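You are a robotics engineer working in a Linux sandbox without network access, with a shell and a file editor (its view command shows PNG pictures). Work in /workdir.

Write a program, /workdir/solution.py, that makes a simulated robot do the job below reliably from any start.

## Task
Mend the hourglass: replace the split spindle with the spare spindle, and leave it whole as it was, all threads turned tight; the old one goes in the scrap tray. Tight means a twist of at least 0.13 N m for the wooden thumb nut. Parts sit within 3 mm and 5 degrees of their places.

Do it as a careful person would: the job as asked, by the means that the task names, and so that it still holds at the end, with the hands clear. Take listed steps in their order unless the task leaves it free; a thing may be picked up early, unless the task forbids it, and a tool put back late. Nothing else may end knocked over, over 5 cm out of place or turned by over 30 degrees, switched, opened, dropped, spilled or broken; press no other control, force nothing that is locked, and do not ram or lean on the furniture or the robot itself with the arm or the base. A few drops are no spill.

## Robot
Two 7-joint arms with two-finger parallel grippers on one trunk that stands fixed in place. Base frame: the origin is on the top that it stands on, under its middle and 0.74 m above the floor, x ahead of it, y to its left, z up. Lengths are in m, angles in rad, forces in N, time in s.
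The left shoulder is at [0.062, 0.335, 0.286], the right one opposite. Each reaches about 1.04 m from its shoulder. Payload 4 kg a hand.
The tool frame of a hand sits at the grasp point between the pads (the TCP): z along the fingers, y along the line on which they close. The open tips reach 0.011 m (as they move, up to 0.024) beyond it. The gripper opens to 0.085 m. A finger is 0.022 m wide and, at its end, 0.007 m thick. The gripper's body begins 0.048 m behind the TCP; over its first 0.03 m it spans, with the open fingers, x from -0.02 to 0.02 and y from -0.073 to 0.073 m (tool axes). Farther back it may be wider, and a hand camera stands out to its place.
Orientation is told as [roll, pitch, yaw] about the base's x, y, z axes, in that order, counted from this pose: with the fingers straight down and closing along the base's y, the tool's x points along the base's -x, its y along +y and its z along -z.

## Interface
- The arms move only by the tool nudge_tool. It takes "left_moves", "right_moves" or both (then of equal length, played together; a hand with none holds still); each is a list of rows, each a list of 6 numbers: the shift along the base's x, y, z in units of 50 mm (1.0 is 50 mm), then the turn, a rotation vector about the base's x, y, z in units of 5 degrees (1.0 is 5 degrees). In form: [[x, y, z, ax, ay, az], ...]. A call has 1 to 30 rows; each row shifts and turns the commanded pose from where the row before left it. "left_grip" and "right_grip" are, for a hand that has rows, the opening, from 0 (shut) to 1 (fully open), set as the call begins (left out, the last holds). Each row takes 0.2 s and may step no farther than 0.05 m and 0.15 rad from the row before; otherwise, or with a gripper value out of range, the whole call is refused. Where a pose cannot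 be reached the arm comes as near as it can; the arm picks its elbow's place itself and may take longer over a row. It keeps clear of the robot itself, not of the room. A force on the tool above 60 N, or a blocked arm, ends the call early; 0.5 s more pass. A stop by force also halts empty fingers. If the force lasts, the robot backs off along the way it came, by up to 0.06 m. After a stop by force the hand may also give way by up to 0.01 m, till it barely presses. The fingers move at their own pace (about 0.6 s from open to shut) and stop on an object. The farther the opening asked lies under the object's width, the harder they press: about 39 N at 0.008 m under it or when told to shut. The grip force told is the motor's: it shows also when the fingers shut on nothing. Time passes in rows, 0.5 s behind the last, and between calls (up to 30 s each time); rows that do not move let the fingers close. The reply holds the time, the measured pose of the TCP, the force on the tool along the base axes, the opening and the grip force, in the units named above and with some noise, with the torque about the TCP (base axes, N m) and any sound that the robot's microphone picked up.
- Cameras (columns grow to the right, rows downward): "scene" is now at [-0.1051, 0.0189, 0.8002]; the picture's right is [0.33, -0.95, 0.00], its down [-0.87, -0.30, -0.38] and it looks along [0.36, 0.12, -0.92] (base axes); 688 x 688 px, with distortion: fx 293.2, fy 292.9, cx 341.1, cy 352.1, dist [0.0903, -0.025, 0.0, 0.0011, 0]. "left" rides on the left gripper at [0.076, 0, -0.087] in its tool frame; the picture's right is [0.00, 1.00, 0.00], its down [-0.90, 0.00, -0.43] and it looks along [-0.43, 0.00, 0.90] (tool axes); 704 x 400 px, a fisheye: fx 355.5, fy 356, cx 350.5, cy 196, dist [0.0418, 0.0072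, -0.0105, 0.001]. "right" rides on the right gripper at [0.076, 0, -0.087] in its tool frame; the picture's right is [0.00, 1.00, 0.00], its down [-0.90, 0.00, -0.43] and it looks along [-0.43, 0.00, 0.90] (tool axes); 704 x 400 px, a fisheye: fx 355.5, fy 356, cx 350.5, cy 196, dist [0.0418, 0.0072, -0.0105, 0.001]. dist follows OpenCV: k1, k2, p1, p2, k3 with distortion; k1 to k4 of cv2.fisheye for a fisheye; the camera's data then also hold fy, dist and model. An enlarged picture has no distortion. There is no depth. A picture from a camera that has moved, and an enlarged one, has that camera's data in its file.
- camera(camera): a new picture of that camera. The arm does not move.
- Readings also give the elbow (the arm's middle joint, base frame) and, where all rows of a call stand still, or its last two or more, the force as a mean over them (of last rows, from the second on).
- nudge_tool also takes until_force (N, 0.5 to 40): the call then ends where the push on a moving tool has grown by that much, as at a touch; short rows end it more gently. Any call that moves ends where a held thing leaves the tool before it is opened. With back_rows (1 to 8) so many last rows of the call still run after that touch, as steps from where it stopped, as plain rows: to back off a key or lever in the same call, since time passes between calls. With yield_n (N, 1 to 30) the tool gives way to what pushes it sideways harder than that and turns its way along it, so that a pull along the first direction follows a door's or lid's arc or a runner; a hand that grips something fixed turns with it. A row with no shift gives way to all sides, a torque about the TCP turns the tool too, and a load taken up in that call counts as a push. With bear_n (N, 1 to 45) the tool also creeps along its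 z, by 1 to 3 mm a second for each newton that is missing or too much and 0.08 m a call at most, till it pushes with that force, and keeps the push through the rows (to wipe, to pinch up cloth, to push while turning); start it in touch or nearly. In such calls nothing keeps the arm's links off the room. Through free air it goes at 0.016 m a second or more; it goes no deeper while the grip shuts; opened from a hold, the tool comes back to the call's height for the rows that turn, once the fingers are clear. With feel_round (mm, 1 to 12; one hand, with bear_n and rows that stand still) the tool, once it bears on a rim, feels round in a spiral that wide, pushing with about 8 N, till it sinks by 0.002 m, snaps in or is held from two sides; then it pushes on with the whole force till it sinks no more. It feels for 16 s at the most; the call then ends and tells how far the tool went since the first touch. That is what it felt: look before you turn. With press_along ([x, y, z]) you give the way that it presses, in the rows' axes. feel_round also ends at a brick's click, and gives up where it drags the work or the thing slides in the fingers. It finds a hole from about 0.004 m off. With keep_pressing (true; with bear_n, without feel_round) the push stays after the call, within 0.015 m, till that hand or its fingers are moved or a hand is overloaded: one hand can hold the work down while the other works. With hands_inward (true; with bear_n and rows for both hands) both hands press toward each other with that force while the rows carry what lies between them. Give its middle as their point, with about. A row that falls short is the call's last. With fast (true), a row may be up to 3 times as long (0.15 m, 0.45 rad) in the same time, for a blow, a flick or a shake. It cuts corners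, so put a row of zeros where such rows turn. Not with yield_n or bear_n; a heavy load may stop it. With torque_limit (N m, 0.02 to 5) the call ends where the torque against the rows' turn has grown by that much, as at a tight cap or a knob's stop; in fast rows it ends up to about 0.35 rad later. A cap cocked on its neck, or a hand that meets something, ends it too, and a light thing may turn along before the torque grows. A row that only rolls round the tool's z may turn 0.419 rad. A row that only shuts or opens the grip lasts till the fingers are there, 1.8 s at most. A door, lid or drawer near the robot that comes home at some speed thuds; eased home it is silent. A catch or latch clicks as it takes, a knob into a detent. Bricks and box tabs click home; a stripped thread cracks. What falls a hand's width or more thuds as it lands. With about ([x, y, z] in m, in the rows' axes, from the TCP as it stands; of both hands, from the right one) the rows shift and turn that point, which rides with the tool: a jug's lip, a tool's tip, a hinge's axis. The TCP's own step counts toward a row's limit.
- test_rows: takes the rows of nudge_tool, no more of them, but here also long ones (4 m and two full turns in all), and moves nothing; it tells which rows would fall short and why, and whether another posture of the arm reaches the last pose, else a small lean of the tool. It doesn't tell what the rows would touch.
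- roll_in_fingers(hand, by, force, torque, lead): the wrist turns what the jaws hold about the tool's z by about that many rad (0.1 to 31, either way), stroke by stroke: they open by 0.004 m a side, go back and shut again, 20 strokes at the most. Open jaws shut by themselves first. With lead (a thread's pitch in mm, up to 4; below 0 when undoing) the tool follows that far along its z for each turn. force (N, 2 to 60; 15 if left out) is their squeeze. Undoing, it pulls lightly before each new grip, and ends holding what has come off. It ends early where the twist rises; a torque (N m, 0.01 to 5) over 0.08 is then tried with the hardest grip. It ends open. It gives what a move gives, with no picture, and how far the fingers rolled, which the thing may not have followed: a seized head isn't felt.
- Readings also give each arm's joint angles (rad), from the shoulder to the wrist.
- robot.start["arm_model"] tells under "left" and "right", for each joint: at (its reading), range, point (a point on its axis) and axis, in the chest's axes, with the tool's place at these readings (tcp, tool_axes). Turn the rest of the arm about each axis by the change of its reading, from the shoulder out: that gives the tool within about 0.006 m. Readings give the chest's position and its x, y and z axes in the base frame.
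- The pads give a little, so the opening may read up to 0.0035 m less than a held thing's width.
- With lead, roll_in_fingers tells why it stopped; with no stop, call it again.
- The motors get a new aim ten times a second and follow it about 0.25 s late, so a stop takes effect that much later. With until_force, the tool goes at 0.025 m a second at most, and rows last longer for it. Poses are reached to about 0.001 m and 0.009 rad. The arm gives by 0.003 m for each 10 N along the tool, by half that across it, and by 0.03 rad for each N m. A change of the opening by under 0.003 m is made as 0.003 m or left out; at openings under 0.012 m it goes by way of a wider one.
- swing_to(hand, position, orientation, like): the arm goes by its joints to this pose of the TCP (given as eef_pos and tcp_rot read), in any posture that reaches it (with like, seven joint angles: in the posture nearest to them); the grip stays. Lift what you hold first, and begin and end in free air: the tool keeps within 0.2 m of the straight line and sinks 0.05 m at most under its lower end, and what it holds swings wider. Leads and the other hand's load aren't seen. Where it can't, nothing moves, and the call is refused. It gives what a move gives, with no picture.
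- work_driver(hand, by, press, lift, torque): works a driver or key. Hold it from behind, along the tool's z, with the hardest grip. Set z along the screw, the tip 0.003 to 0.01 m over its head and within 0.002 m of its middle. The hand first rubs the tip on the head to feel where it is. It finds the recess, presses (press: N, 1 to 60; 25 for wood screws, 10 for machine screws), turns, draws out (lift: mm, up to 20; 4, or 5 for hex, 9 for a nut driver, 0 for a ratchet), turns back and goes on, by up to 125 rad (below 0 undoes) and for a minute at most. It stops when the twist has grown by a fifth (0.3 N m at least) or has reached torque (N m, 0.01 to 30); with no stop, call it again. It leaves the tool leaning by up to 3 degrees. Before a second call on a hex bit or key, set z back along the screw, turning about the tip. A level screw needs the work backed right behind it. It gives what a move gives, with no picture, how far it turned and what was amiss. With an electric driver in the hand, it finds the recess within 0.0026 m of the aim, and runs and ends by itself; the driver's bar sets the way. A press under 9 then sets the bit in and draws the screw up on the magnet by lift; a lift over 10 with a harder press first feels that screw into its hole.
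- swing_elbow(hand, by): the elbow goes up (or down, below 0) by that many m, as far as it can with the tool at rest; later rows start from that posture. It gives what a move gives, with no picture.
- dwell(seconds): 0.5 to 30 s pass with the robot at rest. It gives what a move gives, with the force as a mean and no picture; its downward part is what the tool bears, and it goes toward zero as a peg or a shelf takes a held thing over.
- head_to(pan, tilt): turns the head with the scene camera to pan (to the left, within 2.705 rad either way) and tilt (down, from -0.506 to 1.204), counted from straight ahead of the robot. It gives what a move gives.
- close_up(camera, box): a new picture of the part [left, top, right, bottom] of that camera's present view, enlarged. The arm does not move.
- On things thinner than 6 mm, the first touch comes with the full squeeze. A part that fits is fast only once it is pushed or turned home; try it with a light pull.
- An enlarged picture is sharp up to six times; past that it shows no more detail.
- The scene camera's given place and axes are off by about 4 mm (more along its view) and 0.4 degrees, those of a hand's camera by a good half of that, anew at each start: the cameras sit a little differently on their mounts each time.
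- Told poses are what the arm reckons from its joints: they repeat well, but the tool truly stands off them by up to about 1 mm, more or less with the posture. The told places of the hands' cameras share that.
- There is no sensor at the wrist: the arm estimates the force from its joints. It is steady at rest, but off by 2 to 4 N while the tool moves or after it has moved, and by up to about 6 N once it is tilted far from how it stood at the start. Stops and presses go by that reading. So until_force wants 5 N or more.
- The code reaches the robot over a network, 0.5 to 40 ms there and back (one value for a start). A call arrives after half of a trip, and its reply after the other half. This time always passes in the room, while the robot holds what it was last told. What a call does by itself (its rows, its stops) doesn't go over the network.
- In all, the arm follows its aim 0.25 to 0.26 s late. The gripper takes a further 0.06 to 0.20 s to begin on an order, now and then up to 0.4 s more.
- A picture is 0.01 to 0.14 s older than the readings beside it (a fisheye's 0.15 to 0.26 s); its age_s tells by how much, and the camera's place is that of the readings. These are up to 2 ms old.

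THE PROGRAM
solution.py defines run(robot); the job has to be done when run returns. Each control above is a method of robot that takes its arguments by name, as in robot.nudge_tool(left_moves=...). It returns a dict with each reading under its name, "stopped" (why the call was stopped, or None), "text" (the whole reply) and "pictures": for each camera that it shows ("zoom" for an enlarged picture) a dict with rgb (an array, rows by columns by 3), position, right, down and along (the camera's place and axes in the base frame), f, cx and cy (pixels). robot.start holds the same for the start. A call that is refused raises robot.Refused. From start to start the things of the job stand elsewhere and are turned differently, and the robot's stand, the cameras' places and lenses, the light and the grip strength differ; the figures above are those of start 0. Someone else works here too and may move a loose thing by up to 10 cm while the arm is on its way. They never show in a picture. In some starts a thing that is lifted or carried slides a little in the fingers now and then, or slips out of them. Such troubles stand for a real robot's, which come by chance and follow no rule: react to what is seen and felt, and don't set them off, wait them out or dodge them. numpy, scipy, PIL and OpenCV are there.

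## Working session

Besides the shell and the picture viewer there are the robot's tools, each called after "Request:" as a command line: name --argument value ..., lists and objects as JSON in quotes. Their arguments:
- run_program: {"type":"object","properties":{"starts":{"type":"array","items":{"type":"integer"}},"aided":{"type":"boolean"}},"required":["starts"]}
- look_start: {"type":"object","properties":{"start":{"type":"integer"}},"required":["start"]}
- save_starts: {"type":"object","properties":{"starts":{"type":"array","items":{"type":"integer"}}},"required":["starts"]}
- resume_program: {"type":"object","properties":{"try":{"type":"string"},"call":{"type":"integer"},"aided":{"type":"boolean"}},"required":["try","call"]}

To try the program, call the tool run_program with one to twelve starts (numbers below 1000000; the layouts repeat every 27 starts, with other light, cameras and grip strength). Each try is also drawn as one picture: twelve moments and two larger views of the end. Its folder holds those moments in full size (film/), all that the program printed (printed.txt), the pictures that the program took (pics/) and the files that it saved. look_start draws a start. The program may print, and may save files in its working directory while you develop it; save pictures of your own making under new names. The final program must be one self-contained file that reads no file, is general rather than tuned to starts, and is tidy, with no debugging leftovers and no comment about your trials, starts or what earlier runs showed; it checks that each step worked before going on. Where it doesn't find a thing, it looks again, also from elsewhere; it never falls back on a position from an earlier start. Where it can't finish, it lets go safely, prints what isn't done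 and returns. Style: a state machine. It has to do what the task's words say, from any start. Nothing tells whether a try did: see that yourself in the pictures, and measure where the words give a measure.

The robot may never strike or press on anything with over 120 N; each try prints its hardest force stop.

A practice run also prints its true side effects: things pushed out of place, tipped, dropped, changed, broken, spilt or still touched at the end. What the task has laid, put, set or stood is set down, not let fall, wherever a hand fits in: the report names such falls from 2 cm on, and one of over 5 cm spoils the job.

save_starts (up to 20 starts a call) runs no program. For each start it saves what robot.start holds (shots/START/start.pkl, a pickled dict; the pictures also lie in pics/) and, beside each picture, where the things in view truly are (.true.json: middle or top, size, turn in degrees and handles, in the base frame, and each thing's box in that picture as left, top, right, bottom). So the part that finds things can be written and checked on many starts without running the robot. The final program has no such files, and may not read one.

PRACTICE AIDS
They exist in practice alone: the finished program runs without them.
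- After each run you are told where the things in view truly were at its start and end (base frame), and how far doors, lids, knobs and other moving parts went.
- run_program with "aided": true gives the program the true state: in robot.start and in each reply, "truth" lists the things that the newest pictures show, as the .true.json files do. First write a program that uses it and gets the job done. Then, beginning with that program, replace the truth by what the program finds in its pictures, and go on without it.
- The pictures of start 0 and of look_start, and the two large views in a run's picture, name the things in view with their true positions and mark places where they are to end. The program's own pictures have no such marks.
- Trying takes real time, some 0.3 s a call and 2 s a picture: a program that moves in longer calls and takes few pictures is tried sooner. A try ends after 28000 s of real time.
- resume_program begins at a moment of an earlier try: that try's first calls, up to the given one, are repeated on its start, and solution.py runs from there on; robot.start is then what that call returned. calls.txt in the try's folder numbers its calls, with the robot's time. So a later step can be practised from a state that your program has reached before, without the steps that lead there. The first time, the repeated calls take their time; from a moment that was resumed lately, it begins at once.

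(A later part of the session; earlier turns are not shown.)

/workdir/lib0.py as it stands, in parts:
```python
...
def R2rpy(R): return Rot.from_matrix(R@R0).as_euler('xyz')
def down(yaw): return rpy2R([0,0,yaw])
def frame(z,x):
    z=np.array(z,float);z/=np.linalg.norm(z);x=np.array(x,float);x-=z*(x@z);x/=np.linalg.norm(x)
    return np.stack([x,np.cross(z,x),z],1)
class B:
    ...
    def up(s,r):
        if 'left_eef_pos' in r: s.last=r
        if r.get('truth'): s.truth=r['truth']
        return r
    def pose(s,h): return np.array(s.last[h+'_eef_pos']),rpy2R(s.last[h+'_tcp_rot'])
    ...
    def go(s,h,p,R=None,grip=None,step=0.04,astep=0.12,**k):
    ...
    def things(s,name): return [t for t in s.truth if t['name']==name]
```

Request:
run_program --starts '[0,5,13]' --aided true

```text
start 0: the program ran to its end; ended at 59 s after 36 calls; force stops 0; side effects: none; picture: runs/009_start0/film.png
truly, at the start (base frame, m): hourglass base middle [0.222, 0.016, 0.086], turned 58.0 degrees; sand glass middle [0.222, 0.016, 0.087], turned 58.0 degrees; cherry spindle middle [0.224, 0.063, 0.087], turned 58.0 degrees; cherry spindle middle [0.18, -0.006, 0.087], turned 58.0 degrees; spare spindle middle [0.102, -0.14, 0.068], turned 90.0 degrees; hourglass top middle [0.222, 0.016, 0.162], turned 58.0 degrees; wooden thumb nut middle [0.224, 0.063, 0.173], turned 58.0 degrees; wooden thumb nut middle [0.18, -0.006, 0.173], turned 58.0 degrees; wooden thumb nut middle [0.262, -0.009, 0.173], turned 58.0 degrees; split spindle middle [0.262, -0.009, 0.087], turned 58.0 degrees; scrap tray top [0.092, 0.21, 0.004], turned 180.0 degrees
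truly, at the end (base frame, m): hourglass base middle [0.268, 0.063, 0.086], turned 150.0 degrees; sand glass middle [0.267, 0.064, 0.087], turned 150.0 degrees; cherry spindle middle [0.221, 0.064, 0.087], turned 150.0 degrees; cherry spindle middle [0.291, 0.023, 0.087], turned 150.0 degrees; spare spindle middle [0.102, -0.14, 0.068], turned 90.0 degrees; hourglass top middle [0.268, 0.063, 0.162], turned 150.0 degrees; wooden thumb nut middle [0.221, 0.064, 0.174], turned -69.0 degrees; wooden thumb nut middle [0.291, 0.023, 0.173], turned 150.0 degrees; wooden thumb nut middle [0.291, 0.104, 0.173], turned 150.0 degrees; scrap tray top [0.092, 0.21, 0.004], turned 180.0 degrees; scrap tray middle [0.092, 0.21, 0.015], turned 180.0 degrees; pale segment middle [0.207, -0.41, 0.011], turned 172.0 degrees; red segment middle [0.207, -0.48, 0.011], turned 175.0 degrees; pale segment middle [0.137, -0.41, 0.011], turned 173.0 degrees
016] 58.0 0  
do t 25.0 w56 p [0.2235, 0.0629, 0.1892] yaw 20.4 F [1.6, -0.3, -0.5] Tz 0.01 g 0.0211 38.7 | nut [0.224, 0.063, 0.173] 61.0 base [0.222, 0.016] 58.0 0  
do t 26.1 w60 p [0.2237, 0.0628, 0.1892] yaw 17.3 F [1.6, 0.5, 0.1] Tz 0.08 g 0.0211 39.0 | nut [0.224, 0.063, 0.173] 59.0 base [0.221, 0.016] 56.0 0  
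do t 27.2 w64 p [0.2236, 0.0628, 0.1892] yaw 14.3 F [0.5, 1.5, 0.1] Tz -0.18 g 0.0209 38.6 | nut [0.224, 0.063, 0.173] 59.0 base [0.221, 0.016] 56.0 0  
do t 28.3 w67 p [0.2236, 0.0628, 0.1891] yaw 11.3 F [-0.6, 0.9, 0.1] Tz 0.08 g 0.0211 38.9 | nut [0.224, 0.063, 0.173] 59.0 base [0.221, 0.016] 56.0 0  
do t 29.4 w71 p [0.2237, 0.0629, 0.189] yaw 8.3 F [0.9, 1.2, 1.1] Tz 0.09 g 0.0211 38.7 | nut [0.224, 0.063, 0.173] 59.0 base [0.221, 0.016] 56.0 0  
do t 30.6 w75 p [0.2239, 0.0627, 0.189] yaw 5.3 F [0.4, 2.1, 0.5] Tz 0.03 g 0.0209 38.9 | nut [0.224, 0.063, 0.173] 57.0 base [0.22, 0.016] 55.0 0  
do t 31.7 w79 p [0.224, 0.0625, 0.189] yaw 2.3 F [0.0, -0.3, -0.3] Tz -0.12 g 0.0209 39.1 | nut [0.224, 0.063, 0.173] 54.0 base [0.219, 0.016] 53.0 0  
do t 32.8 w83 p [0.224, 0.0632, 0.1893] yaw -0.8 F [2.7, 0.5, 0.3] Tz 0.1 g 0.0209 38.4 | nut [0.224, 0.064, 0.173] 51.0 base [0.216, 0.018] 50.0 0  
do t 33.9 w86 p [0.2239, 0.0627, 0.1893] yaw -3.7 F [1.6, 1.2, 1.3] Tz 0.15 g 0.0209 39.4 | nut [0.224, 0.063, 0.173] 49.0 base [0.216, 0.017] 48.0 1  
do t 35.0 w91 p [0.2234, 0.0628, 0.1892] yaw -6.6 F [2.8, 0.4, 1.3] Tz 0.11 g 0.0209 39.0 | nut [0.224, 0.063, 0.173] 47.0 base [0.214, 0.017] 46.0 1  
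open t 36.5 w93 p [0.2234, 0.0628, 0.1891] yaw -6.6 F [2.0, 1.0, 1.1] Tz 0.03 g 0.0308 0.1 | nut [0.226, 0.062, 0.173] 47.0 base [0.215, 0.016] 46.0 0  
left go [0.2234 0.0628 0.1891] err [ 0.  -0.1  0.1] ang 0.56 J [0.534, 0.218, -0.572, 2.08, 0.159, 0.885, 2.152] F [1.1, 1.8, 1.1]
stroke t 42.7 w116 p [0.2234, 0.0629, 0.19] yaw -66.1 F [-3.1, 0.1, 4.1] Tz 0.06 g 0.0209 37.9 | nut [0.224, 0.061, 0.174] -12.0 base [0.271, 0.062] 151.0 0  
back t 48.2 w122 p [0.2244, 0.0626, 0.1895] yaw -11.9 F [-1.1, 2.4, 0.2] Tz 0.01 g 0.0308 0.1 | nut [0.223, 0.061, 0.173] -12.0 base [0.27, 0.062] 151.0 0  
fstroke t 53.3 w139 p [0.2227, 0.0628, 0.1898] yaw -66.1 F [-1.8, 1.3, 3.3] Tz 0.09 g 0.0211 37.9 | nut [0.222, 0.064, 0.175] -69.0 base [0.268, 0.063] 150.0 1  
fback t 58.6 w144 p [0.2237, 0.063, 0.1889] yaw -11.6 F [0.3, 1.0, 1.6] Tz 0.19 g 0.0312 0.1 | nut [0.221, 0.064, 0.174] -69.0 base [0.268, 0.063] 150.0 0  
row 2 steps farther than a row can; nothing moved

start 5: the program ran to its end; ended at 56 s after 36 calls; force stops 0; side effects: hourglass base on the floor; hourglass split on the floor; hourglass top on the floor; hourglass nut on the floor; picture: runs/009_start5/film.png
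truly, at the start (base frame, m): hourglass base middle [0.28, -0.075, 0.086], turned 31.0 degrees; sand glass middle [0.28, -0.075, 0.087], turned 31.0 degrees; cherry spindle middle [0.233, -0.076, 0.087], turned 31.0 degrees; spare spindle middle [0.152, -0.24, 0.068], turned 90.0 degrees; hourglass top middle [0.28, -0.075, 0.162], turned 31.0 degrees; wooden thumb nut middle [0.303, -0.034, 0.173], turned 31.0 degrees; wooden thumb nut middle [0.233, -0.076, 0.173], turned 31.0 degrees; wooden thumb nut middle [0.304, -0.116, 0.173], turned 31.0 degrees; split spindle middle [0.304, -0.116, 0.087], turned 31.0 degrees; scrap tray top [0.142, 0.11, 0.004], turned 180.0 degrees
truly, at the end (base frame, m): hourglass base middle [0.759, -0.244, -0.679], turned -43.0 degrees; sand glass middle [0.758, -0.245, -0.68], turned -43.0 degrees; cherry spindle middle [0.786, -0.27, -0.65], turned -43.0 degrees; cherry spindle middle [0.727, -0.215, -0.661], turned -43.0 degrees; spare spindle middle [0.152, -0.24, 0.068], turned 90.0 degrees; hourglass top middle [0.707, -0.3, -0.679], turned -43.0 degrees; wooden thumb nut middle [0.727, -0.333, -0.65], turned 137.0 degrees; wooden thumb nut middle [0.668, -0.278, -0.661], turned -43.0 degrees; wooden thumb nut middle [0.704, -0.312, -0.725], turned -43.0 degrees; split spindle middle [0.763, -0.249, -0.726], turned -43.0 degrees; scrap tray top [0.142, 0.11, 0.004], turned 180.0 degrees; scrap tray middle [0.142, 0.11, 0.015], turned 180.0 degrees; pale segment middle [0.257, -0.51, 0.011], turned 172.0 degrees; pale segment middle [0.187, -0.51, 0.011], turned 173.0 degrees
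37.1 | nut [0.303, -0.034, 0.173] 36.0 base [0.28, -0.076] 31.0 0  
do t 24.2 w66 p [0.3031, -0.0339, 0.1892] yaw 17.7 F [-1.7, 0.0, 0.5] Tz -0.14 g 0.0207 37.4 | nut [0.303, -0.034, 0.173] 34.0 base [0.28, -0.075] 31.0 0  
do t 25.3 w70 p [0.3031, -0.034, 0.1892] yaw 14.7 F [-2.0, 0.2, 1.0] Tz 0.0 g 0.0207 36.8 | nut [0.303, -0.034, 0.173] 31.0 base [0.279, -0.075] 30.0 0  
do t 26.4 w74 p [0.3031, -0.0342, 0.1892] yaw 11.7 F [-0.8, -0.2, 0.2] Tz 0.08 g 0.0207 37.1 | nut [0.303, -0.035, 0.173] 28.0 base [0.278, -0.074] 28.0 0  
do t 27.6 w78 p [0.3034, -0.0345, 0.1891] yaw 8.4 F [-2.3, -0.9, 0.0] Tz 0.01 g 0.0207 37.0 | nut [0.303, -0.035, 0.173] 25.0 base [0.276, -0.074] 25.0 0  
do t 28.7 w82 p [0.3034, -0.034, 0.1891] yaw 5.6 F [-1.2, -1.3, 0.3] Tz -0.04 g 0.0207 37.3 | nut [0.303, -0.034, 0.173] 22.0 base [0.274, -0.072] 22.0 0  
do t 29.8 w86 p [0.3033, -0.0341, 0.1891] yaw 2.5 F [-0.9, -2.6, -0.1] Tz -0.08 g 0.0207 37.0 | nut [0.303, -0.034, 0.173] 19.0 base [0.272, -0.07] 19.0 0  
do t 30.9 w90 p [0.3031, -0.0343, 0.1891] yaw -0.6 F [-1.2, -1.2, -0.2] Tz -0.01 g 0.0207 36.5 | nut [0.303, -0.035, 0.173] 16.0 base [0.27, -0.069] 16.0 0  
do t 32.0 w94 p [0.3032, -0.0343, 0.1891] yaw -3.4 F [-1.1, 0.5, 0.1] Tz 0.02 g 0.0207 36.7 | nut [0.303, -0.035, 0.173] 13.0 base [0.269, -0.067] 14.0 0  
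do t 33.2 w98 p [0.303, -0.0341, 0.1891] yaw -6.5 F [-1.9, -0.3, -0.6] Tz -0.11 g 0.0207 36.9 | nut [0.302, -0.034, 0.173] 10.0 base [0.267, -0.065] 11.0 0  
open t 34.5 w100 p [0.303, -0.0341, 0.1891] yaw -6.5 F [-1.3, 0.6, -1.0] Tz -0.05 g 0.0307 0.1 | nut [0.302, -0.035, 0.173] 10.0 base [0.267, -0.066] 11.0 0  
left go [ 0.303  -0.0341  0.1891] err [0.1 0.  0.1] ang 0.38 J [0.974, 0.424, -0.002, 1.719, -0.005, 0.997, 2.372] F [-1.7, 0.8, -0.3]
stroke t 40.9 w125 p [0.3034, -0.0344, 0.1896] yaw -65.9 F [-0.4, 0.3, -0.5] Tz -0.06 g 0.0207 29.0 | nut [0.303, -0.034, 0.173] -48.0 base [0.344, -0.02] 171.0 2  
back t 46.0 w167 p [0.303, -0.0343, 0.1891] yaw -11.8 F [-0.2, 1.0, 1.0] Tz -0.08 g 0.0307 0.1 | nut [0.665, -0.274, -0.663] -43.0 base [0.757, -0.241] -43.0 90  ['heard: thud, thud']
fstroke t 51.2 w173 p [0.303, -0.0337, 0.1891] yaw -65.9 F [-1.2, 0.7, 0.6] Tz -0.04 g 0.0129 0.1 | nut [0.668, -0.278, -0.661] -43.0 base [0.759, -0.244] -43.0 90  
fback t 56.3 w176 p [0.3035, -0.0337, 0.1893] yaw -11.6 F [-1.7, 0.6, -0.3] Tz -0.1 g 0.0307 0.1 | nut [0.668, -0.278, -0.661] -43.0 base [0.759, -0.244] -43.0 90  
row 2 steps farther than a row can; nothing moved

start 13: the program ran to its end; ended at 54 s after 36 calls; force stops 0; side effects: none; picture: runs/009_start13/film.png
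truly, at the start (base frame, m): hourglass base middle [0.23, 0.014, 0.086], turned 123.0 degrees; sand glass middle [0.23, 0.014, 0.087], turned 123.0 degrees; cherry spindle middle [0.188, 0.035, 0.087], turned 123.0 degrees; cherry spindle middle [0.232, -0.033, 0.087], turned 123.0 degrees; spare spindle middle [0.202, -0.14, 0.068], turned 90.0 degrees; hourglass top middle [0.23, 0.014, 0.162], turned 123.0 degrees; wooden thumb nut middle [0.188, 0.035, 0.173], turned 123.0 degrees; wooden thumb nut middle [0.232, -0.033, 0.173], turned 123.0 degrees; wooden thumb nut middle [0.269, 0.039, 0.173], turned 123.0 degrees; split spindle middle [0.269, 0.039, 0.087], turned 123.0 degrees; scrap tray top [0.192, 0.21, 0.004], turned 180.0 degrees; scrap tray middle [0.192, 0.21, 0.015], turned 180.0 degrees
truly, at the end (base frame, m): hourglass base middle [0.23, 0.014, 0.086], turned 123.0 degrees; sand glass middle [0.23, 0.014, 0.087], turned 123.0 degrees; cherry spindle middle [0.188, 0.035, 0.087], turned 123.0 degrees; cherry spindle middle [0.232, -0.033, 0.087], turned 123.0 degrees; spare spindle middle [0.202, -0.14, 0.068], turned 90.0 degrees; hourglass top middle [0.23, 0.014, 0.162], turned 123.0 degrees; wooden thumb nut middle [0.188, 0.035, 0.173], turned 123.0 degrees; wooden thumb nut middle [0.232, -0.033, 0.173], turned 123.0 degrees; wooden thumb nut middle [0.269, 0.039, 0.173], turned 123.0 degrees; split spindle middle [0.269, 0.039, 0.087], turned 123.0 degrees; scrap tray top [0.192, 0.21, 0.004], turned 180.0 degrees; scrap tray middle [0.192, 0.21, 0.015], turned 180.0 degrees; pale segment middle [0.307, -0.41, 0.011], turned 172.0 degrees; pale segment middle [0.237, -0.41, 0.011], turned 173.0 degrees; red segment middle [0.307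, -0.48, 0.011], turned 175.0 degrees; dark segment middle [0.237, -0.48, 0.011], turned 171.0 degrees
014] 123.0 0  
do t 24.9 w16 p [0.2697, 0.0406, 0.2168] yaw 20.4 F [0.6, 0.4, -1.8] Tz -0.2 g 0.0 28.2 | nut [0.269, 0.039, 0.173] 123.0 base [0.23, 0.014] 123.0 0  
do t 26.0 w16 p [0.2698, 0.0406, 0.2169] yaw 17.6 F [1.5, -0.9, -0.8] Tz -0.09 g 0.0 29.0 | nut [0.269, 0.039, 0.173] 123.0 base [0.23, 0.014] 123.0 0  
do t 27.1 w17 p [0.27, 0.0406, 0.2169] yaw 14.6 F [1.0, 0.2, -1.1] Tz -0.14 g 0.0 28.3 | nut [0.269, 0.039, 0.173] 123.0 base [0.23, 0.014] 123.0 0  
do t 28.3 w18 p [0.2701, 0.0407, 0.2168] yaw 11.5 F [0.8, -0.9, -0.2] Tz -0.13 g 0.0 27.9 | nut [0.269, 0.039, 0.173] 123.0 base [0.23, 0.014] 123.0 0  
do t 29.4 w18 p [0.27, 0.0411, 0.2168] yaw 8.4 F [1.1, -0.2, -0.6] Tz -0.2 g 0.0 28.6 | nut [0.269, 0.039, 0.173] 123.0 base [0.23, 0.014] 123.0 0  
do t 30.5 w19 p [0.2701, 0.0411, 0.2168] yaw 5.3 F [1.5, -0.2, -0.5] Tz -0.18 g 0.0 28.4 | nut [0.269, 0.039, 0.173] 123.0 base [0.23, 0.014] 123.0 0  
do t 31.6 w20 p [0.2698, 0.041, 0.2167] yaw 2.6 F [3.2, -0.1, -1.3] Tz -0.08 g 0.0 28.2 | nut [0.269, 0.039, 0.173] 123.0 base [0.23, 0.014] 123.0 0  
do t 32.7 w20 p [0.2698, 0.0409, 0.2167] yaw -0.4 F [1.0, -0.2, 0.0] Tz -0.1 g 0.0 28.5 | nut [0.269, 0.039, 0.173] 123.0 base [0.23, 0.014] 123.0 0  
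do t 33.8 w21 p [0.2699, 0.0409, 0.2168] yaw -3.6 F [1.5, -1.2, -0.3] Tz -0.26 g 0.0 28.3 | nut [0.269, 0.039, 0.173] 123.0 base [0.23, 0.014] 123.0 0  
do t 34.9 w22 p [0.2699, 0.0409, 0.2167] yaw -6.6 F [2.0, -0.9, 0.9] Tz -0.06 g 0.0 28.2 | nut [0.269, 0.039, 0.173] 123.0 base [0.23, 0.014] 123.0 0  
open t 36.4 w22 p [0.2699, 0.0409, 0.2167] yaw -6.6 F [2.0, -0.8, 0.8] Tz -0.06 g 0.0308 0.1 | nut [0.269, 0.039, 0.173] 123.0 base [0.23, 0.014] 123.0 0  
left go [0.2699 0.0409 0.2167] err [ 1.8 -1.4  1.1] ang 0.64 J [3.063, -0.634, 1.646, 1.944, 0.677, 1.223, 1.67] F [0.5, -0.2, 0.4]
stroke t 40.8 w24 p [0.2719, 0.0405, 0.2179] yaw 125.9 F [1.1, -0.5, -1.3] Tz -0.15 g 0.0127 0.1 | nut [0.269, 0.039, 0.173] 123.0 base [0.23, 0.014] 123.0 0  
back t 45.0 w26 p [0.2738, 0.0399, 0.2191] yaw -7.0 F [2.4, 0.7, 0.5] Tz -0.27 g 0.0308 0.1 | nut [0.269, 0.039, 0.173] 123.0 base [0.23, 0.014] 123.0 0  
fstroke t 49.1 w28 p [0.275, 0.0402, 0.2197] yaw 154.2 F [1.6, 0.8, -0.8] Tz -0.23 g 0.0127 0.0 | nut [0.269, 0.039, 0.173] 123.0 base [0.23, 0.014] 123.0 0  
fback t 53.6 w30 p [0.2764, 0.0403, 0.2208] yaw -33.3 F [1.0, -1.7, -0.5] Tz 0.07 g 0.0308 0.0 | nut [0.269, 0.039, 0.173] 123.0 base [0.23, 0.014] 123.0 0  
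row 2 steps farther than a row can; nothing moved
```

```bash
cd /workdir; ls -d runs/*; cat runs/009_start0/printed.txt
```

```text
runs/002_start1
runs/004_start1
runs/005_start0
runs/006_start0
runs/007_start0
runs/008_start0
runs/009_start0
runs/009_start13
runs/009_start5
right go [ 0.35 -0.3   0.37] err [-0.4 -0.3  0. ] ang 0.17 J [0.031, -0.051, -0.058, 1.705, -0.005, 1.487, 3.053] F [0.3, 2.4, -0.5]
left go [0.224 0.063 0.233] err [ 0.4  0.7 -0.6] ang 0.17 J [0.595, 0.127, -0.464, 1.998, 0.065, 1.028, 1.752] F [0.5, 1.3, -1.2]
left go [0.224 0.063 0.189] err [ 0.1 -0.5  0.2] ang 0.13 J [0.62, 0.202, -0.461, 2.082, 0.115, 0.878, 1.695] F [1.5, 1.6, 0.6]
left go [0.224 0.063 0.189] err [-0.4  0.   0.1] ang 0.33 J [0.627, 0.204, -0.461, 2.08, 0.124, 0.883, 1.682] F [0.4, 2.4, -0.5]
 t 7.0 w4 p [0.2236, 0.063, 0.1891] yaw 17.2 F [0.4, 2.4, -0.5] Tz -0.01 g 0.0337 0.0 | nut [0.224, 0.063, 0.173] 58.0 base [0.222, 0.016] 58.0 0  
grip t 8.3 w7 p [0.2236, 0.063, 0.1893] yaw 17.3 F [0.2, 2.2, 0.0] Tz 0.02 g 0.0211 38.8 | nut [0.224, 0.063, 0.173] 58.0 base [0.222, 0.016] 58.0 0  
undo t 9.4 w10 p [0.2234, 0.063, 0.1893] yaw 20.0 F [-0.7, 1.5, 0.4] Tz -0.2 g 0.0211 39.0 | nut [0.224, 0.063, 0.173] 61.0 base [0.222, 0.016] 58.0 0  
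undo t 10.5 w14 p [0.2234, 0.063, 0.1893] yaw 23.1 F [-0.3, 1.9, 0.7] Tz 0.15 g 0.0211 38.6 | nut [0.224, 0.063, 0.173] 64.0 base [0.222, 0.016] 58.0 0  
undo t 11.6 w17 p [0.2235, 0.063, 0.1893] yaw 26.1 F [1.6, 0.4, 0.3] Tz 0.05 g 0.0211 38.6 | nut [0.224, 0.063, 0.173] 67.0 base [0.222, 0.016] 58.0 0  
undo t 12.7 w20 p [0.2234, 0.063, 0.1893] yaw 28.9 F [0.6, 1.2, 1.1] Tz -0.06 g 0.0211 39.4 | nut [0.224, 0.063, 0.173] 70.0 base [0.222, 0.016] 58.0 0  
undo t 13.8 w23 p [0.2234, 0.063, 0.1893] yaw 32.0 F [0.6, 1.3, -0.8] Tz -0.09 g 0.0211 39.0 | nut [0.224, 0.063, 0.173] 73.0 base [0.222, 0.016] 58.0 0  
undo t 15.0 w26 p [0.2234, 0.063, 0.1893] yaw 35.0 F [0.5, 2.8, 1.4] Tz 0.07 g 0.0211 38.5 | nut [0.224, 0.063, 0.173] 76.0 base [0.222, 0.016] 58.0 0  
undo t 16.1 w29 p [0.2234, 0.063, 0.1893] yaw 38.1 F [0.6, 1.7, 1.9] Tz 0.01 g 0.0211 38.0 | nut [0.224, 0.063, 0.173] 79.0 base [0.222, 0.016] 58.0 0  
undo t 17.2 w33 p [0.2234, 0.063, 0.1893] yaw 41.3 F [0.1, 1.0, 2.0] Tz 0.01 g 0.0211 38.9 | nut [0.224, 0.063, 0.173] 82.0 base [0.222, 0.016] 58.0 0  
do t 18.3 w36 p [0.2234, 0.063, 0.1893] yaw 38.1 F [-0.4, -0.1, -1.0] Tz 0.06 g 0.0211 39.2 | nut [0.224, 0.063, 0.173] 79.0 base [0.222, 0.016] 58.0 0  
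do t 19.4 w39 p [0.2234, 0.063, 0.1893] yaw 35.3 F [-1.0, -0.5, -0.2] Tz 0.04 g 0.0211 38.9 | nut [0.224, 0.063, 0.173] 76.0 base [0.222, 0.016] 58.0 0  
do t 20.5 w42 p [0.2235, 0.063, 0.1893] yaw 32.3 F [0.6, 0.7, -1.4] Tz 0.13 g 0.0211 39.0 | nut [0.224, 0.063, 0.173] 73.0 base [0.222, 0.016] 58.0 0  
do t 21.6 w46 p [0.2235, 0.063, 0.1893] yaw 29.3 F [-0.3, 1.5, -1.0] Tz 0.11 g 0.0211 38.3 | nut [0.224, 0.063, 0.173] 70.0 base [0.222, 0.016] 58.0 0  
do t 22.8 w49 p [0.2235, 0.063, 0.1893] yaw 26.3 F [1.0, 2.0, 0.9] Tz 0.16 g 0.0211 39.3 | nut [0.224, 0.063, 0.173] 67.0 base [0.222, 0.016] 58.0 0  
do t 23.9 w53 p [0.2235, 0.063, 0.1893] yaw 23.3 F [1.4, 2.3, 0.6] Tz -0.1 g 0.0211 38.5 | nut [0.224, 0.063, 0.173] 64.0 base [0.222, 0.016] 58.0 0  
do t 25.0 w56 p [0.2235, 0.0629, 0.1892] yaw 20.4 F [1.6, -0.3, -0.5] Tz 0.01 g 0.0211 38.7 | nut [0.224, 0.063, 0.173] 61.0 base [0.222, 0.016] 58.0 0  
do t 26.1 w60 p [0.2237, 0.0628, 0.1892] yaw 17.3 F [1.6, 0.5, 0.1] Tz 0.08 g 0.0211 39.0 | nut [0.224, 0.063, 0.173] 59.0 base [0.221, 0.016] 56.0 0  
do t 27.2 w64 p [0.2236, 0.0628, 0.1892] yaw 14.3 F [0.5, 1.5, 0.1] Tz -0.18 g 0.0209 38.6 | nut [0.224, 0.063, 0.173] 59.0 base [0.221, 0.016] 56.0 0  
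do t 28.3 w67 p [0.2236, 0.0628, 0.1891] yaw 11.3 F [-0.6, 0.9, 0.1] Tz 0.08 g 0.0211 38.9 | nut [0.224, 0.063, 0.173] 59.0 base [0.221, 0.016] 56.0 0  
do t 29.4 w71 p [0.2237, 0.0629, 0.189] yaw 8.3 F [0.9, 1.2, 1.1] Tz 0.09 g 0.0211 38.7 | nut [0.224, 0.063, 0.173] 59.0 base [0.221, 0.016] 56.0 0  
do t 30.6 w75 p [0.2239, 0.0627, 0.189] yaw 5.3 F [0.4, 2.1, 0.5] Tz 0.03 g 0.0209 38.9 | nut [0.224, 0.063, 0.173] 57.0 base [0.22, 0.016] 55.0 0  
do t 31.7 w79 p [0.224, 0.0625, 0.189] yaw 2.3 F [0.0, -0.3, -0.3] Tz -0.12 g 0.0209 39.1 | nut [0.224, 0.063, 0.173] 54.0 base [0.219, 0.016] 53.0 0  
do t 32.8 w83 p [0.224, 0.0632, 0.1893] yaw -0.8 F [2.7, 0.5, 0.3] Tz 0.1 g 0.0209 38.4 | nut [0.224, 0.064, 0.173] 51.0 base [0.216, 0.018] 50.0 0  
do t 33.9 w86 p [0.2239, 0.0627, 0.1893] yaw -3.7 F [1.6, 1.2, 1.3] Tz 0.15 g 0.0209 39.4 | nut [0.224, 0.063, 0.173] 49.0 base [0.216, 0.017] 48.0 1  
do t 35.0 w91 p [0.2234, 0.0628, 0.1892] yaw -6.6 F [2.8, 0.4, 1.3] Tz 0.11 g 0.0209 39.0 | nut [0.224, 0.063, 0.173] 47.0 base [0.214, 0.017] 46.0 1  
open t 36.5 w93 p [0.2234, 0.0628, 0.1891] yaw -6.6 F [2.0, 1.0, 1.1] Tz 0.03 g 0.0308 0.1 | nut [0.226, 0.062, 0.173] 47.0 base [0.215, 0.016] 46.0 0  
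left go [0.2234 0.0628 0.1891] err [ 0.  -0.1  0.1] ang 0.56 J [0.534, 0.218, -0.572, 2.08, 0.159, 0.885, 2.152] F [1.1, 1.8, 1.1]
stroke t 42.7 w116 p [0.2234, 0.0629, 0.19] yaw -66.1 F [-3.1, 0.1, 4.1] Tz 0.06 g 0.0209 37.9 | nut [0.224, 0.061, 0.174] -12.0 base [0.271, 0.062] 151.0 0  
back t 48.2 w122 p [0.2244, 0.0626, 0.1895] yaw -11.9 F [-1.1, 2.4, 0.2] Tz 0.01 g 0.0308 0.1 | nut [0.223, 0.061, 0.173] -12.0 base [0.27, 0.062] 151.0 0  
fstroke t 53.3 w139 p [0.2227, 0.0628, 0.1898] yaw -66.1 F [-1.8, 1.3, 3.3] Tz 0.09 g 0.0211 37.9 | nut [0.222, 0.064, 0.175] -69.0 base [0.268, 0.063] 150.0 1  
fback t 58.6 w144 p [0.2237, 0.063, 0.1889] yaw -11.6 F [0.3, 1.0, 1.6] Tz 0.19 g 0.0312 0.1 | nut [0.221, 0.064, 0.174] -69.0 base [0.268, 0.063] 150.0 0  
row 2 steps farther than a row can; nothing moved
```

```bash
cd /workdir
head -5 runs/009_start13/printed.txt | cut -c1-200; python3 - <<'E'
import pickle,numpy as np
np.set_printoptions(precision=2,suppress=True,linewidth=200)
for s in range(27):
    st=pickle.load(open(f'shots/{s}/start.pkl','rb'))
    print(s,np.array(st['left_joint angles']),np.array(st['right_joint angles']), np.array(st['left_tcp_rot']))
from scipy.spatial.transform import Rotation as Rot
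np.set_printoptions(precision=4,suppress=True,linewidth=200)
for s in (0,13):
  st=pickle.load(open(f'shots/{s}/start.pkl','rb'))
  for h in('left','right'):
    m=st['arm_model'][h]
    P=np.array(m['point']);A=np.array(m['axis']);t=np.array(m['tcp']);T=np.array(m['tool_axes']).T
    for j in range(7):
        R=Rot.from_rotvec(-m['at'][j]*A[j]/np.linalg.norm(A[j])).as_matrix()
        P[j+1:]=(P[j+1:]-P[j])@R.T+P[j];A[j+1:]=A[j+1:]@R.T;t=R@(t-P[j])+P[j];T=R@T
    print(h);print(np.hstack([P+st['chest position'],A]));print(t+st['chest position'],T.ravel())
E
```

```text
right go [ 0.35 -0.3   0.37] err [ 0.   0.6 -0.5] ang 0.11 J [0.323, -0.058, 0.208, 1.714, 0.01, 1.485, 3.023] F [-0.5, 0.6, 1.9]
left go [0.269 0.039 0.233] err [-0.3  0.1  0.2] ang 0.31 J [3.058, -0.531, 1.71, 1.915, 0.565, 1.203, 1.297] F [1.7, 0.4, 0.6]
left go [0.269 0.039 0.189] err [ 0.7  1.4 29.9] ang 0.37 J [3.06, -0.632, 1.637, 1.946, 0.674, 1.229, 1.178] F [-0.1, 0.4, -0.3]
left go [0.269 0.039 0.189] err [ 0.6  1.3 27.7] ang 0.45 J [3.063, -0.632, 1.644, 1.95, 0.675, 1.222, 1.169] F [0.3, -0.3, 0.1]
 t 6.8 w4 p [0.2696, 0.0403, 0.2167] yaw 17.5 F [0.3, -0.3, 0.1] Tz -0.09 g 0.0345 0.0 | nut [0.269, 0.039, 0.173] 123.0 base [0.23, 0.014] 123.0 0  
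0 [ 0.31  0.04 -0.23  1.48  0.01  1.63  2.6 ] [ 0.41  0.2  -0.33  1.44  0.06  1.52  2.41] [ 0.  0. -0.]
1 [-0.05  0.24 -0.57  1.5   0.13  1.44  2.62] [-0.06  0.29 -0.68  1.39  0.18  1.52  2.54] [0. 0. 0.]
2 [ 0.33  0.4  -0.36  1.3   0.14  1.47  2.46] [ 1.92 -0.48  1.15  1.61  0.44  1.73  2.39] [0. 0. 0.]
3 [ 0.6   0.2  -0.1   1.39  0.02  1.56  2.44] [-0.64  0.31 -1.27  1.53  0.3   1.52  2.51] [0. 0. 0.]
4 [ 0.49  0.01 -0.03  1.52  0.    1.61  2.62] [ 0.59  0.1  -0.    1.36  0.    1.68  2.55] [0. 0. 0.]
5 [ 0.87  0.34  0.14  1.02 -0.05  1.79  2.4 ] [ 1.89 -0.52  1.06  1.58  0.46  1.81  2.37] [0. 0. 0.]
6 [ 0.59  0.48 -0.55  0.85  0.26  1.86  2.12] [-0.84 -0.08 -0.36  1.51 -0.03  1.71 -2.66] [-0.  0.  0.]
7 [ 0.48  0.19 -0.23  1.23  0.04  1.72  2.44] [ 0.23  0.05 -0.33  1.4   0.02  1.7   2.59] [0. 0. 0.]
8 [-0.45  0.1  -0.75  1.61  0.07  1.46  2.83] [ 0.37  0.18 -0.34  1.45  0.06  1.52  2.43] [0. 0. 0.]
9 [ 0.39  0.45 -0.39  1.06  0.16  1.66  2.41] [ 1.46 -0.24  0.79  1.6   0.17  1.71  2.48] [0. 0. 0.]
10 [-1.47 -0.3  -1.07  1.66 -0.26  1.63 -2.73] [ 0.66  0.22 -0.04  1.21  0.01  1.71  2.44] [0. 0. 0.]
11 [ 0.27  0.25  0.7   1.43 -0.17  1.52 -2.72] [0.75 0.29 0.   1.4  0.   1.45 2.39] [-0.   -0.01  0.  ]
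12 [ 0.59  0.56 -0.73  0.76  0.39  1.92  2.03] [ 0.47  0.25  1.1   1.41 -0.22  1.62 -2.54] [0. 0. 0.]
13 [ 2.14 -0.41  1.4   1.56  0.41  1.65  2.42] [ 0.67  0.21 -0.02  1.2   0.    1.73  2.46] [0. 0. 0.]
14 [ 0.73  0.2   0.07  1.36 -0.01  1.58  2.47] [ 1.46 -0.19  0.84  1.66  0.14  1.61  2.51] [0. 0. 0.]
15 [ 0.47  0.15 -0.21  1.39  0.03  1.6   2.47] [ 0.39  0.02 -0.14  1.54  0.    1.58  2.61] [0. 0. 0.]
16 [ 0.49 -0.01 -0.02  1.54  0.    1.61  2.64] [-0.12  0.29 -0.71  1.48  0.19  1.44  2.54] [0. 0. 0.]
17 [-0.07  0.21 -0.54  1.54  0.11  1.42  2.67] [ 0.6   0.08  0.02  1.39 -0.    1.67  2.56] [ 0. -0.  0.]
18 [ 0.86  0.66  0.18  0.72 -0.11  1.77  2.4 ] [ 0.44  0.21  1.06  1.47 -0.19  1.56 -2.52] [0. 0. 0.]
19 [ 0.28  0.14 -0.4   1.49  0.06  1.53  2.47] [ 1.46 -0.2   0.82  1.64  0.15  1.65  2.5 ] [0. 0. 0.]
20 [-0.16  0.11  0.38  1.47 -0.04  1.57 -2.6 ] [ 0.74  0.6  -0.04  0.83  0.02  1.71  2.37] [0. 0. 0.]
21 [ 2.07 -0.49  1.24  1.58  0.47  1.71  2.35] [ 0.65  0.2  -0.04  1.39  0.01  1.55  2.45] [ 0. -0. -0.]
22 [ 0.64  0.2  -0.04  1.22  0.01  1.73  2.46] [ 0.49  0.   -0.02  1.52 -0.    1.62  2.63] [-0. -0. -0.]
23 [ 0.68  0.52 -0.48  0.78  0.24  1.89  2.12] [ 0.09  0.13  0.66  1.4  -0.08  1.64 -2.58] [-0. -0.  0.]
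24 [ 0.89  0.43  0.08  0.87 -0.03  1.84  2.31] [ 0.45  0.22  1.07  1.44 -0.2   1.59 -2.53] [-0. -0.  0.]
25 [ 0.48  0.44 -0.24  0.92  0.1   1.78  2.47] [ 1.89 -0.56  1.12  1.8   0.5   1.6   2.32] [ 0. -0.  0.]
26 [ 0.72  0.38 -0.16  0.95  0.06  1.81  2.29] [-0.02  0.07  0.48  1.52 -0.03  1.56 -2.65] [0. 0. 0.]
left
[[ 0.0599  0.3301  0.1573  0.      0.     -1.    ]
 [ 0.0599  0.3355  0.2856  0.      1.      0.    ]
 [ 0.0599  0.3418  0.496   0.     -0.0001  1.    ]
 [ 0.0599  0.3355  0.7064 -0.      1.     -0.    ]
 [ 0.06    0.3291  0.9149  0.0001 -0.      1.    ]
 [ 0.06    0.329   1.0208 -0.      1.     -0.0001]
 [ 0.06    0.3288  1.1882  0.      0.      1.    ]]
[0.06   0.3287 1.3303] [-1.      0.0001  0.     -0.0001 -1.      0.      0.      0.      1.    ]
right
[[ 0.0599 -0.3299  0.1573  0.      0.      1.    ]
 [ 0.0599 -0.3353  0.2856  0.0001  1.      0.    ]
 [ 0.0599 -0.3417  0.496   0.0001 -0.     -1.    ]
 [ 0.0599 -0.3352  0.7063  0.0001  1.     -0.    ]
 [ 0.0598 -0.3288  0.9148  0.0001 -0.     -1.    ]
 [ 0.0598 -0.3287  1.0207  0.0001  1.     -0.0001]
 [ 0.0598 -0.3285  1.1881  0.0001 -0.     -1.    ]]
[ 0.0598 -0.3285  1.3302] [-1.     -0.0001 -0.0001  0.0001 -1.      0.     -0.0001  0.      1.    ]
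left
[[ 0.0598  0.33    0.1575  0.      0.     -1.    ]
 [ 0.0598  0.3354  0.2858 -0.      1.      0.    ]
 [ 0.0598  0.3417  0.4962  0.0001  0.      1.    ]
 [ 0.0599  0.3354  0.7066 -0.0001  1.     -0.    ]
 [ 0.0598  0.329   0.915   0.      0.0001  1.    ]
 [ 0.0599  0.3288  1.0209 -0.0001  1.     -0.    ]
 [ 0.0598  0.3285  1.1884  0.      0.      1.    ]]
[0.0599 0.3285 1.3304] [-1.      0.0003  0.     -0.0002 -1.      0.      0.      0.      1.    ]
right
[[ 0.0598 -0.33    0.1575  0.      0.      1.    ]
 [ 0.0598 -0.3353  0.2858  0.0001  1.      0.    ]
 [ 0.0598 -0.3417  0.4962 -0.0001  0.     -1.    ]
 [ 0.0598 -0.3354  0.7066 -0.      1.     -0.    ]
 [ 0.0598 -0.329   0.915  -0.0002 -0.     -1.    ]
 [ 0.0598 -0.3288  1.0209  0.0001  1.     -0.    ]
 [ 0.0599 -0.3286  1.1884 -0.0002 -0.0001 -1.    ]]
[ 0.0599 -0.3285  1.3304] [-1.      0.      0.0002 -0.     -1.      0.0001  0.0002  0.0001  1.    ]
```

```bash
cd /workdir; cat >> lib0.py <<'E'
SIDE={'left':1,'right':-1}
def Rz(a): c,s=np.cos(a),np.sin(a); return np.array([[c,-s,0],[s,c,0],[0,0,1]])
def Ry(a): c,s=np.cos(a),np.sin(a); return np.array([[c,0,s],[0,1,0],[-s,0,c]])
def wrap(a): return (a+np.pi)%(2*np.pi)-np.pi
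def ik(h,p,R):
    s=SIDE[h]; S=np.array([0.06,0.33*s,0.2857]); L1,L2=0.4208,0.3144
    W=np.array(p)-0.3095*R[:,2]; d=W-S; n=np.linalg.norm(d)
    c=(n*n-L1*L1-L2*L2)/(2*L1*L2)
    if abs(c)>1: return None
    q4=np.arccos(c); az=np.arctan2(d[1],d[0])
    q2=np.arctan2(np.hypot(d[0],d[1]),d[2])-np.arctan2(L2*np.sin(q4),L1+L2*c)
    M=(Rz(az)@Ry(q2+q4)).T@R@np.diag([-1.,-1,1])
    a,q6,c7=Rot.from_matrix(M).as_euler('ZYZ')
    return np.array([-s*az,q2,0,q4,s*a,q6,s*c7])
def slant(phi,th,top=False):
    x=np.array([np.cos(th)*np.cos(phi),np.cos(th)*np.sin(phi),-np.sin(th)])
    return frame([-np.sin(th)*np.cos(phi),-np.sin(th)*np.sin(phi),-np.cos(th)],-x if top else x)
def swing(b,h,p,R):
    q=ik(h,p,R)
    b.up(b.r.swing_to(hand=h,position=[float(v) for v in p],orientation=[float(v) for v in R2rpy(R)],like=[float(v) for v in q]))
    print(h,'swing',np.round(q,2),b.last[h+'_joint angles'],b.last['time_s'],b.last['stopped'])
E
cat > k.py <<'E'
from lib0 import *
import json
np.set_printoptions(precision=2,suppress=True,linewidth=200)
print(ik('left',[0.224,0.063,0.189],down(1.5)),ik('right',[0.42,-0.05,0.33],down(-2.9)))
for s in range(27):
    T=json.load(open(f'shots/{s}/pics/000_scene.true.json'))['things']
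    c=np.array([t for t in T if t['name']=='hourglass base'][0]['centre'])
    out=f'{s:2d} {c[:2]} '
    for h in('left','right'):
        o=''
        for phi in range(-150,151,10):
            R=slant(np.radians(phi),np.radians(52))
            g=c+0.0475*np.array([np.cos(np.radians(phi)),np.sin(np.radians(phi)),0]); g[2]=0.075
            ok=True
            for back in(0.015,0.07):
                q=ik(h,g-back*R[:,2],R)
                ok&=q is not None and q[3]<2.48 and abs(q[5])<1.98 and abs(q[4])<3 and abs(q[6])<3 and abs(q[0])<3
            o+=('#' if phi else '0') if ok else ('.' if phi else '|')
        out+=h[0]+' '+o+' '
    print(out)
E
python3 k.py
```

```text
[1.02 0.17 0.   2.1  0.   0.87 0.62] [ 0.66  0.35  0.    1.35 -0.    1.44 -0.42]
 0 [0.22 0.02] l ######.......##0#######........ r ........#######0##........##### 
 1 [0.17 0.03] l ########..#####0######......... r #........######0###........#### 
 2 [ 0.18 -0.07] l ###..........##0######........# r .........######0############### 
 3 [ 0.18 -0.01] l #####.......###0######......... r .........######0####.....###### 
 4 [0.15 0.01] l ######....#####0#####.......... r #.........#####0####.......#### 
 5 [ 0.28 -0.07] l ###............0########....... r .......########0##.....######## 
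 6 [ 0.2  -0.22] l ...............|########....### r .......########0############### 
 7 [0.17 0.  ] l #####.......###0######......... r .........######0###.......##### 
 8 [0.15 0.04] l ###############0#####.......... r #........######0###.........### 
 9 [ 0.19 -0.05] l ###..........##0######........# r .........######0############### 
10 [0.18 0.07] l ###############0######......... r #........######0##..........### 
11 [0.18 0.05] l ###############0######......... r #........######0##.........#### 
12 [ 0.17 -0.07] l ###..........##0######........# r ..........#####0############### 
13 [0.23 0.01] l ######.......##0#######........ r ........#######0#.........##### 
14 [ 0.15 -0.02] l ####........###0#####.........# r ..........#####0#####...####### 
15 [ 0.18 -0.01] l #####.......###0######......... r .........######0###......###### 
16 [ 0.2  -0.02] l #####........##0######......... r .........######0###......###### 
17 [0.17 0.04] l ###############0######......... r #........######0##.........#### 
18 [ 0.06 -0.15] l .............##0#####.......### r ............###0############### 
19 [ 0.17 -0.04] l ####.........##0######........# r .........######0############### 
20 [0.16 0.13] l ###############0######......... r ##......#######0#.............# 
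21 [0.16 0.04] l ###############0#####.......... r #........######0##.........#### 
22 [ 0.23 -0.03] l ####..........#0#######........ r ........#######0##.......###### 
23 [ 0.08 -0.15] l .............##0######......### r ............###0############### 
24 [ 0.14 -0.05] l ###.........###0#####.........# r ..........#####0############### 
25 [ 0.16 -0.02] l ####........###0######........# r ..........#####0#####...####### 
26 [ 0.15 -0.11] l ##............#0######.......## r ..........#####0############### 
```

```bash
cd /workdir; cat >> lib0.py <<'E'
import time
T0=time.time()
Z=[0]*6
def show(b,h,tag=''):
    r=b.last
    n=min(b.things('wooden thumb nut'),key=lambda t:np.linalg.norm(np.array(t['centre'])-r[h+'_eef_pos']))
    s=b.things('hourglass base')[0]
    print(tag,'t%.0f'%r['time_s'],'w%.0f'%(time.time()-T0),r[h+'_eef_pos'],'y%.0f'%np.degrees(r[h+'_tcp_rot'][2]),'F',r[h+'_ft_force'],'Tz',r[h+'_wrist_torque'][2],'g',r[h+'_finger_gap'],r[h+'_gripper_force'],'|n',n['centre'],'rel%.0f'%((n['yaw']-s['yaw']+180)%360-180),'b',s['centre'][:2],s['yaw'],s['tilt'],r['stopped'] or '',[l for l in r['text'].split('\n') if not l.startswith(('left','right','chest','head','time'))] or '')
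def hold(b,h,sp,phi):
    R=slant(np.radians(phi),np.radians(52)); g=np.array([sp[0],sp[1],0.075])
    swing(b,h,g-0.09*R[:,2]+[0,0,0.08],R)
    b.go(h,g-0.07*R[:,2],R,grip=0.4)
    b.go(h,g-0.012*R[:,2],R,step=0.02)
    b.up(b.r.nudge_tool(**{h+'_moves':[Z],h+'_grip':0.0}))
    print('held',b.last[h+'_finger_gap'],b.last[h+'_ft_force'])
E
cat > t.py <<'E'
def run(robot):
    b=B(robot); h='right'
    c=np.array(b.things('hourglass base')[0]['centre']); yaw=b.things('hourglass base')[0]['yaw']
    mode={58:'A1',65:'A2',123:'C'}.get(int(yaw)) or ('D' if c[0]>0.21 else 'B')
    print('MODE',mode)
    az=np.radians(yaw-90)
    rod=[c+0.0475*np.array([np.cos(az+k*2.0944),np.sin(az+k*2.0944),0]) for k in range(3)]
    def nut(k): return np.array(min((t['centre'] for t in b.things('wooden thumb nut')),key=lambda q:np.linalg.norm(np.array(q)-rod[k])))
    def nud(rows,g=None,**k):
        if g is not None: k['right_grip']=g
        b.up(robot.nudge_tool(right_moves=rows,**k))
    def turn(deg,g=None,step=5,**k):
        n=int(np.ceil(abs(deg)/step)); nud(([Z] if g is not None else [])+[[0,0,0,0,0,deg/n/5]]*n+[Z,Z],g,**k)
    swing(b,'right',[0.25,-0.15,0.35],down(-1.5))
    if mode=='B': b.go('left',[0.35,0.35,0.37],down(0.5))
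    else:
        k,phi={'A1':(1,45),'A2':(1,50),'C':(0,35),'D':(0,30)}[mode]
        hold(b,'left',rod[k],phi)
        robot.camera(camera='left')
    k={'A1':0,'A2':1,'C':2,'D':2,'B':2}[mode]
    n=nut(k); y0=-1.5
    if mode=='B': y0=az+k*2.0944-2*np.pi
    if mode=='D': y0=-4.8
    b.go(h,n+[0,0,0.07],down(-1.5),grip=0.4)
    if mode=='D': b.go(h,n+[0,0,0.07],down(-3))
    b.go(h,n+[0,0,0.07],down(y0))
    b.go(h,n+[0,0,0.016],down(y0),step=0.02)
    b.go(h,n+[0,0,0.016],down(y0)); show(b,h)
    if mode in('A1','A2'):
        turn(40,0.21);show(b,h,'undo')
        for d in(-30,-10,-10,-10,-30): turn(d); show(b,h,'do')
        for d in(-10,-20,-40,-60): turn(d,0.0); show(b,h,'hard')
        turn(30); show(b,h,'undo')
        turn(30); show(b,h,'undo')
    if mode=='C':
        turn(90,0.21,step=15);show(b,h,'undo')
        turn(-120,step=3,torque_limit=0.2); show(b,h,'lim.2')
        turn(60,0.21,step=15);show(b,h,'undo')
        for tq in(0.15,0.25,0.4):
            b.up(robot.roll_in_fingers(hand=h,by=1.5,torque=tq,lead=0.8)); show(b,h,'roll%g'%tq)
    if mode=='B':
        nud([Z],0.0); show(b,h,'grip')
        u=(c-n)[:2]; u/=np.linalg.norm(u)
        nud([[0,0,-0.04,0,0,0]]*3+[Z,Z]); show(b,h,'down')
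        nud([[u[0]*0.03,u[1]*0.03,0,0,0,0]]+[Z,Z]); show(b,h,'in')
        turn(20);show(b,h,'undo')
        for d in(-15,-5,-5,-5,-5,-10): turn(d); show(b,h,'do')
        turn(25);show(b,h,'undo')
    if mode=='D':
        for i in range(14):
            turn(305,0.2,step=23.5); show(b,h,'str')
            nud([[0,0,0.02,0,0,0],Z,Z]); 
            if b.things('hourglass base') and nut(k)[2]>0.1795:
                nud([[0,0,0.03,0,0,0],Z,Z]); show(b,h,'pull')
                z=nut(k)[2]
                if z>0.1835: break
            nud([Z],0.36)
            p=nut(k)+[0,0,0.016]
            b.go(h,p,None); turn(-305,step=23.5)
        b.go(h,b.pose(h)[0]+[0,0,0.02],None,step=0.01); show(b,h,'off')
        robot.close_up(camera='right',box=[250,130,450,330])
        robot.camera(camera='left')
        robot.close_up(camera='left',box=[250,200,450,400])
    robot.camera(camera='scene')
E
cat lib0.py t.py > solution.py
```

```text
(no output)
```

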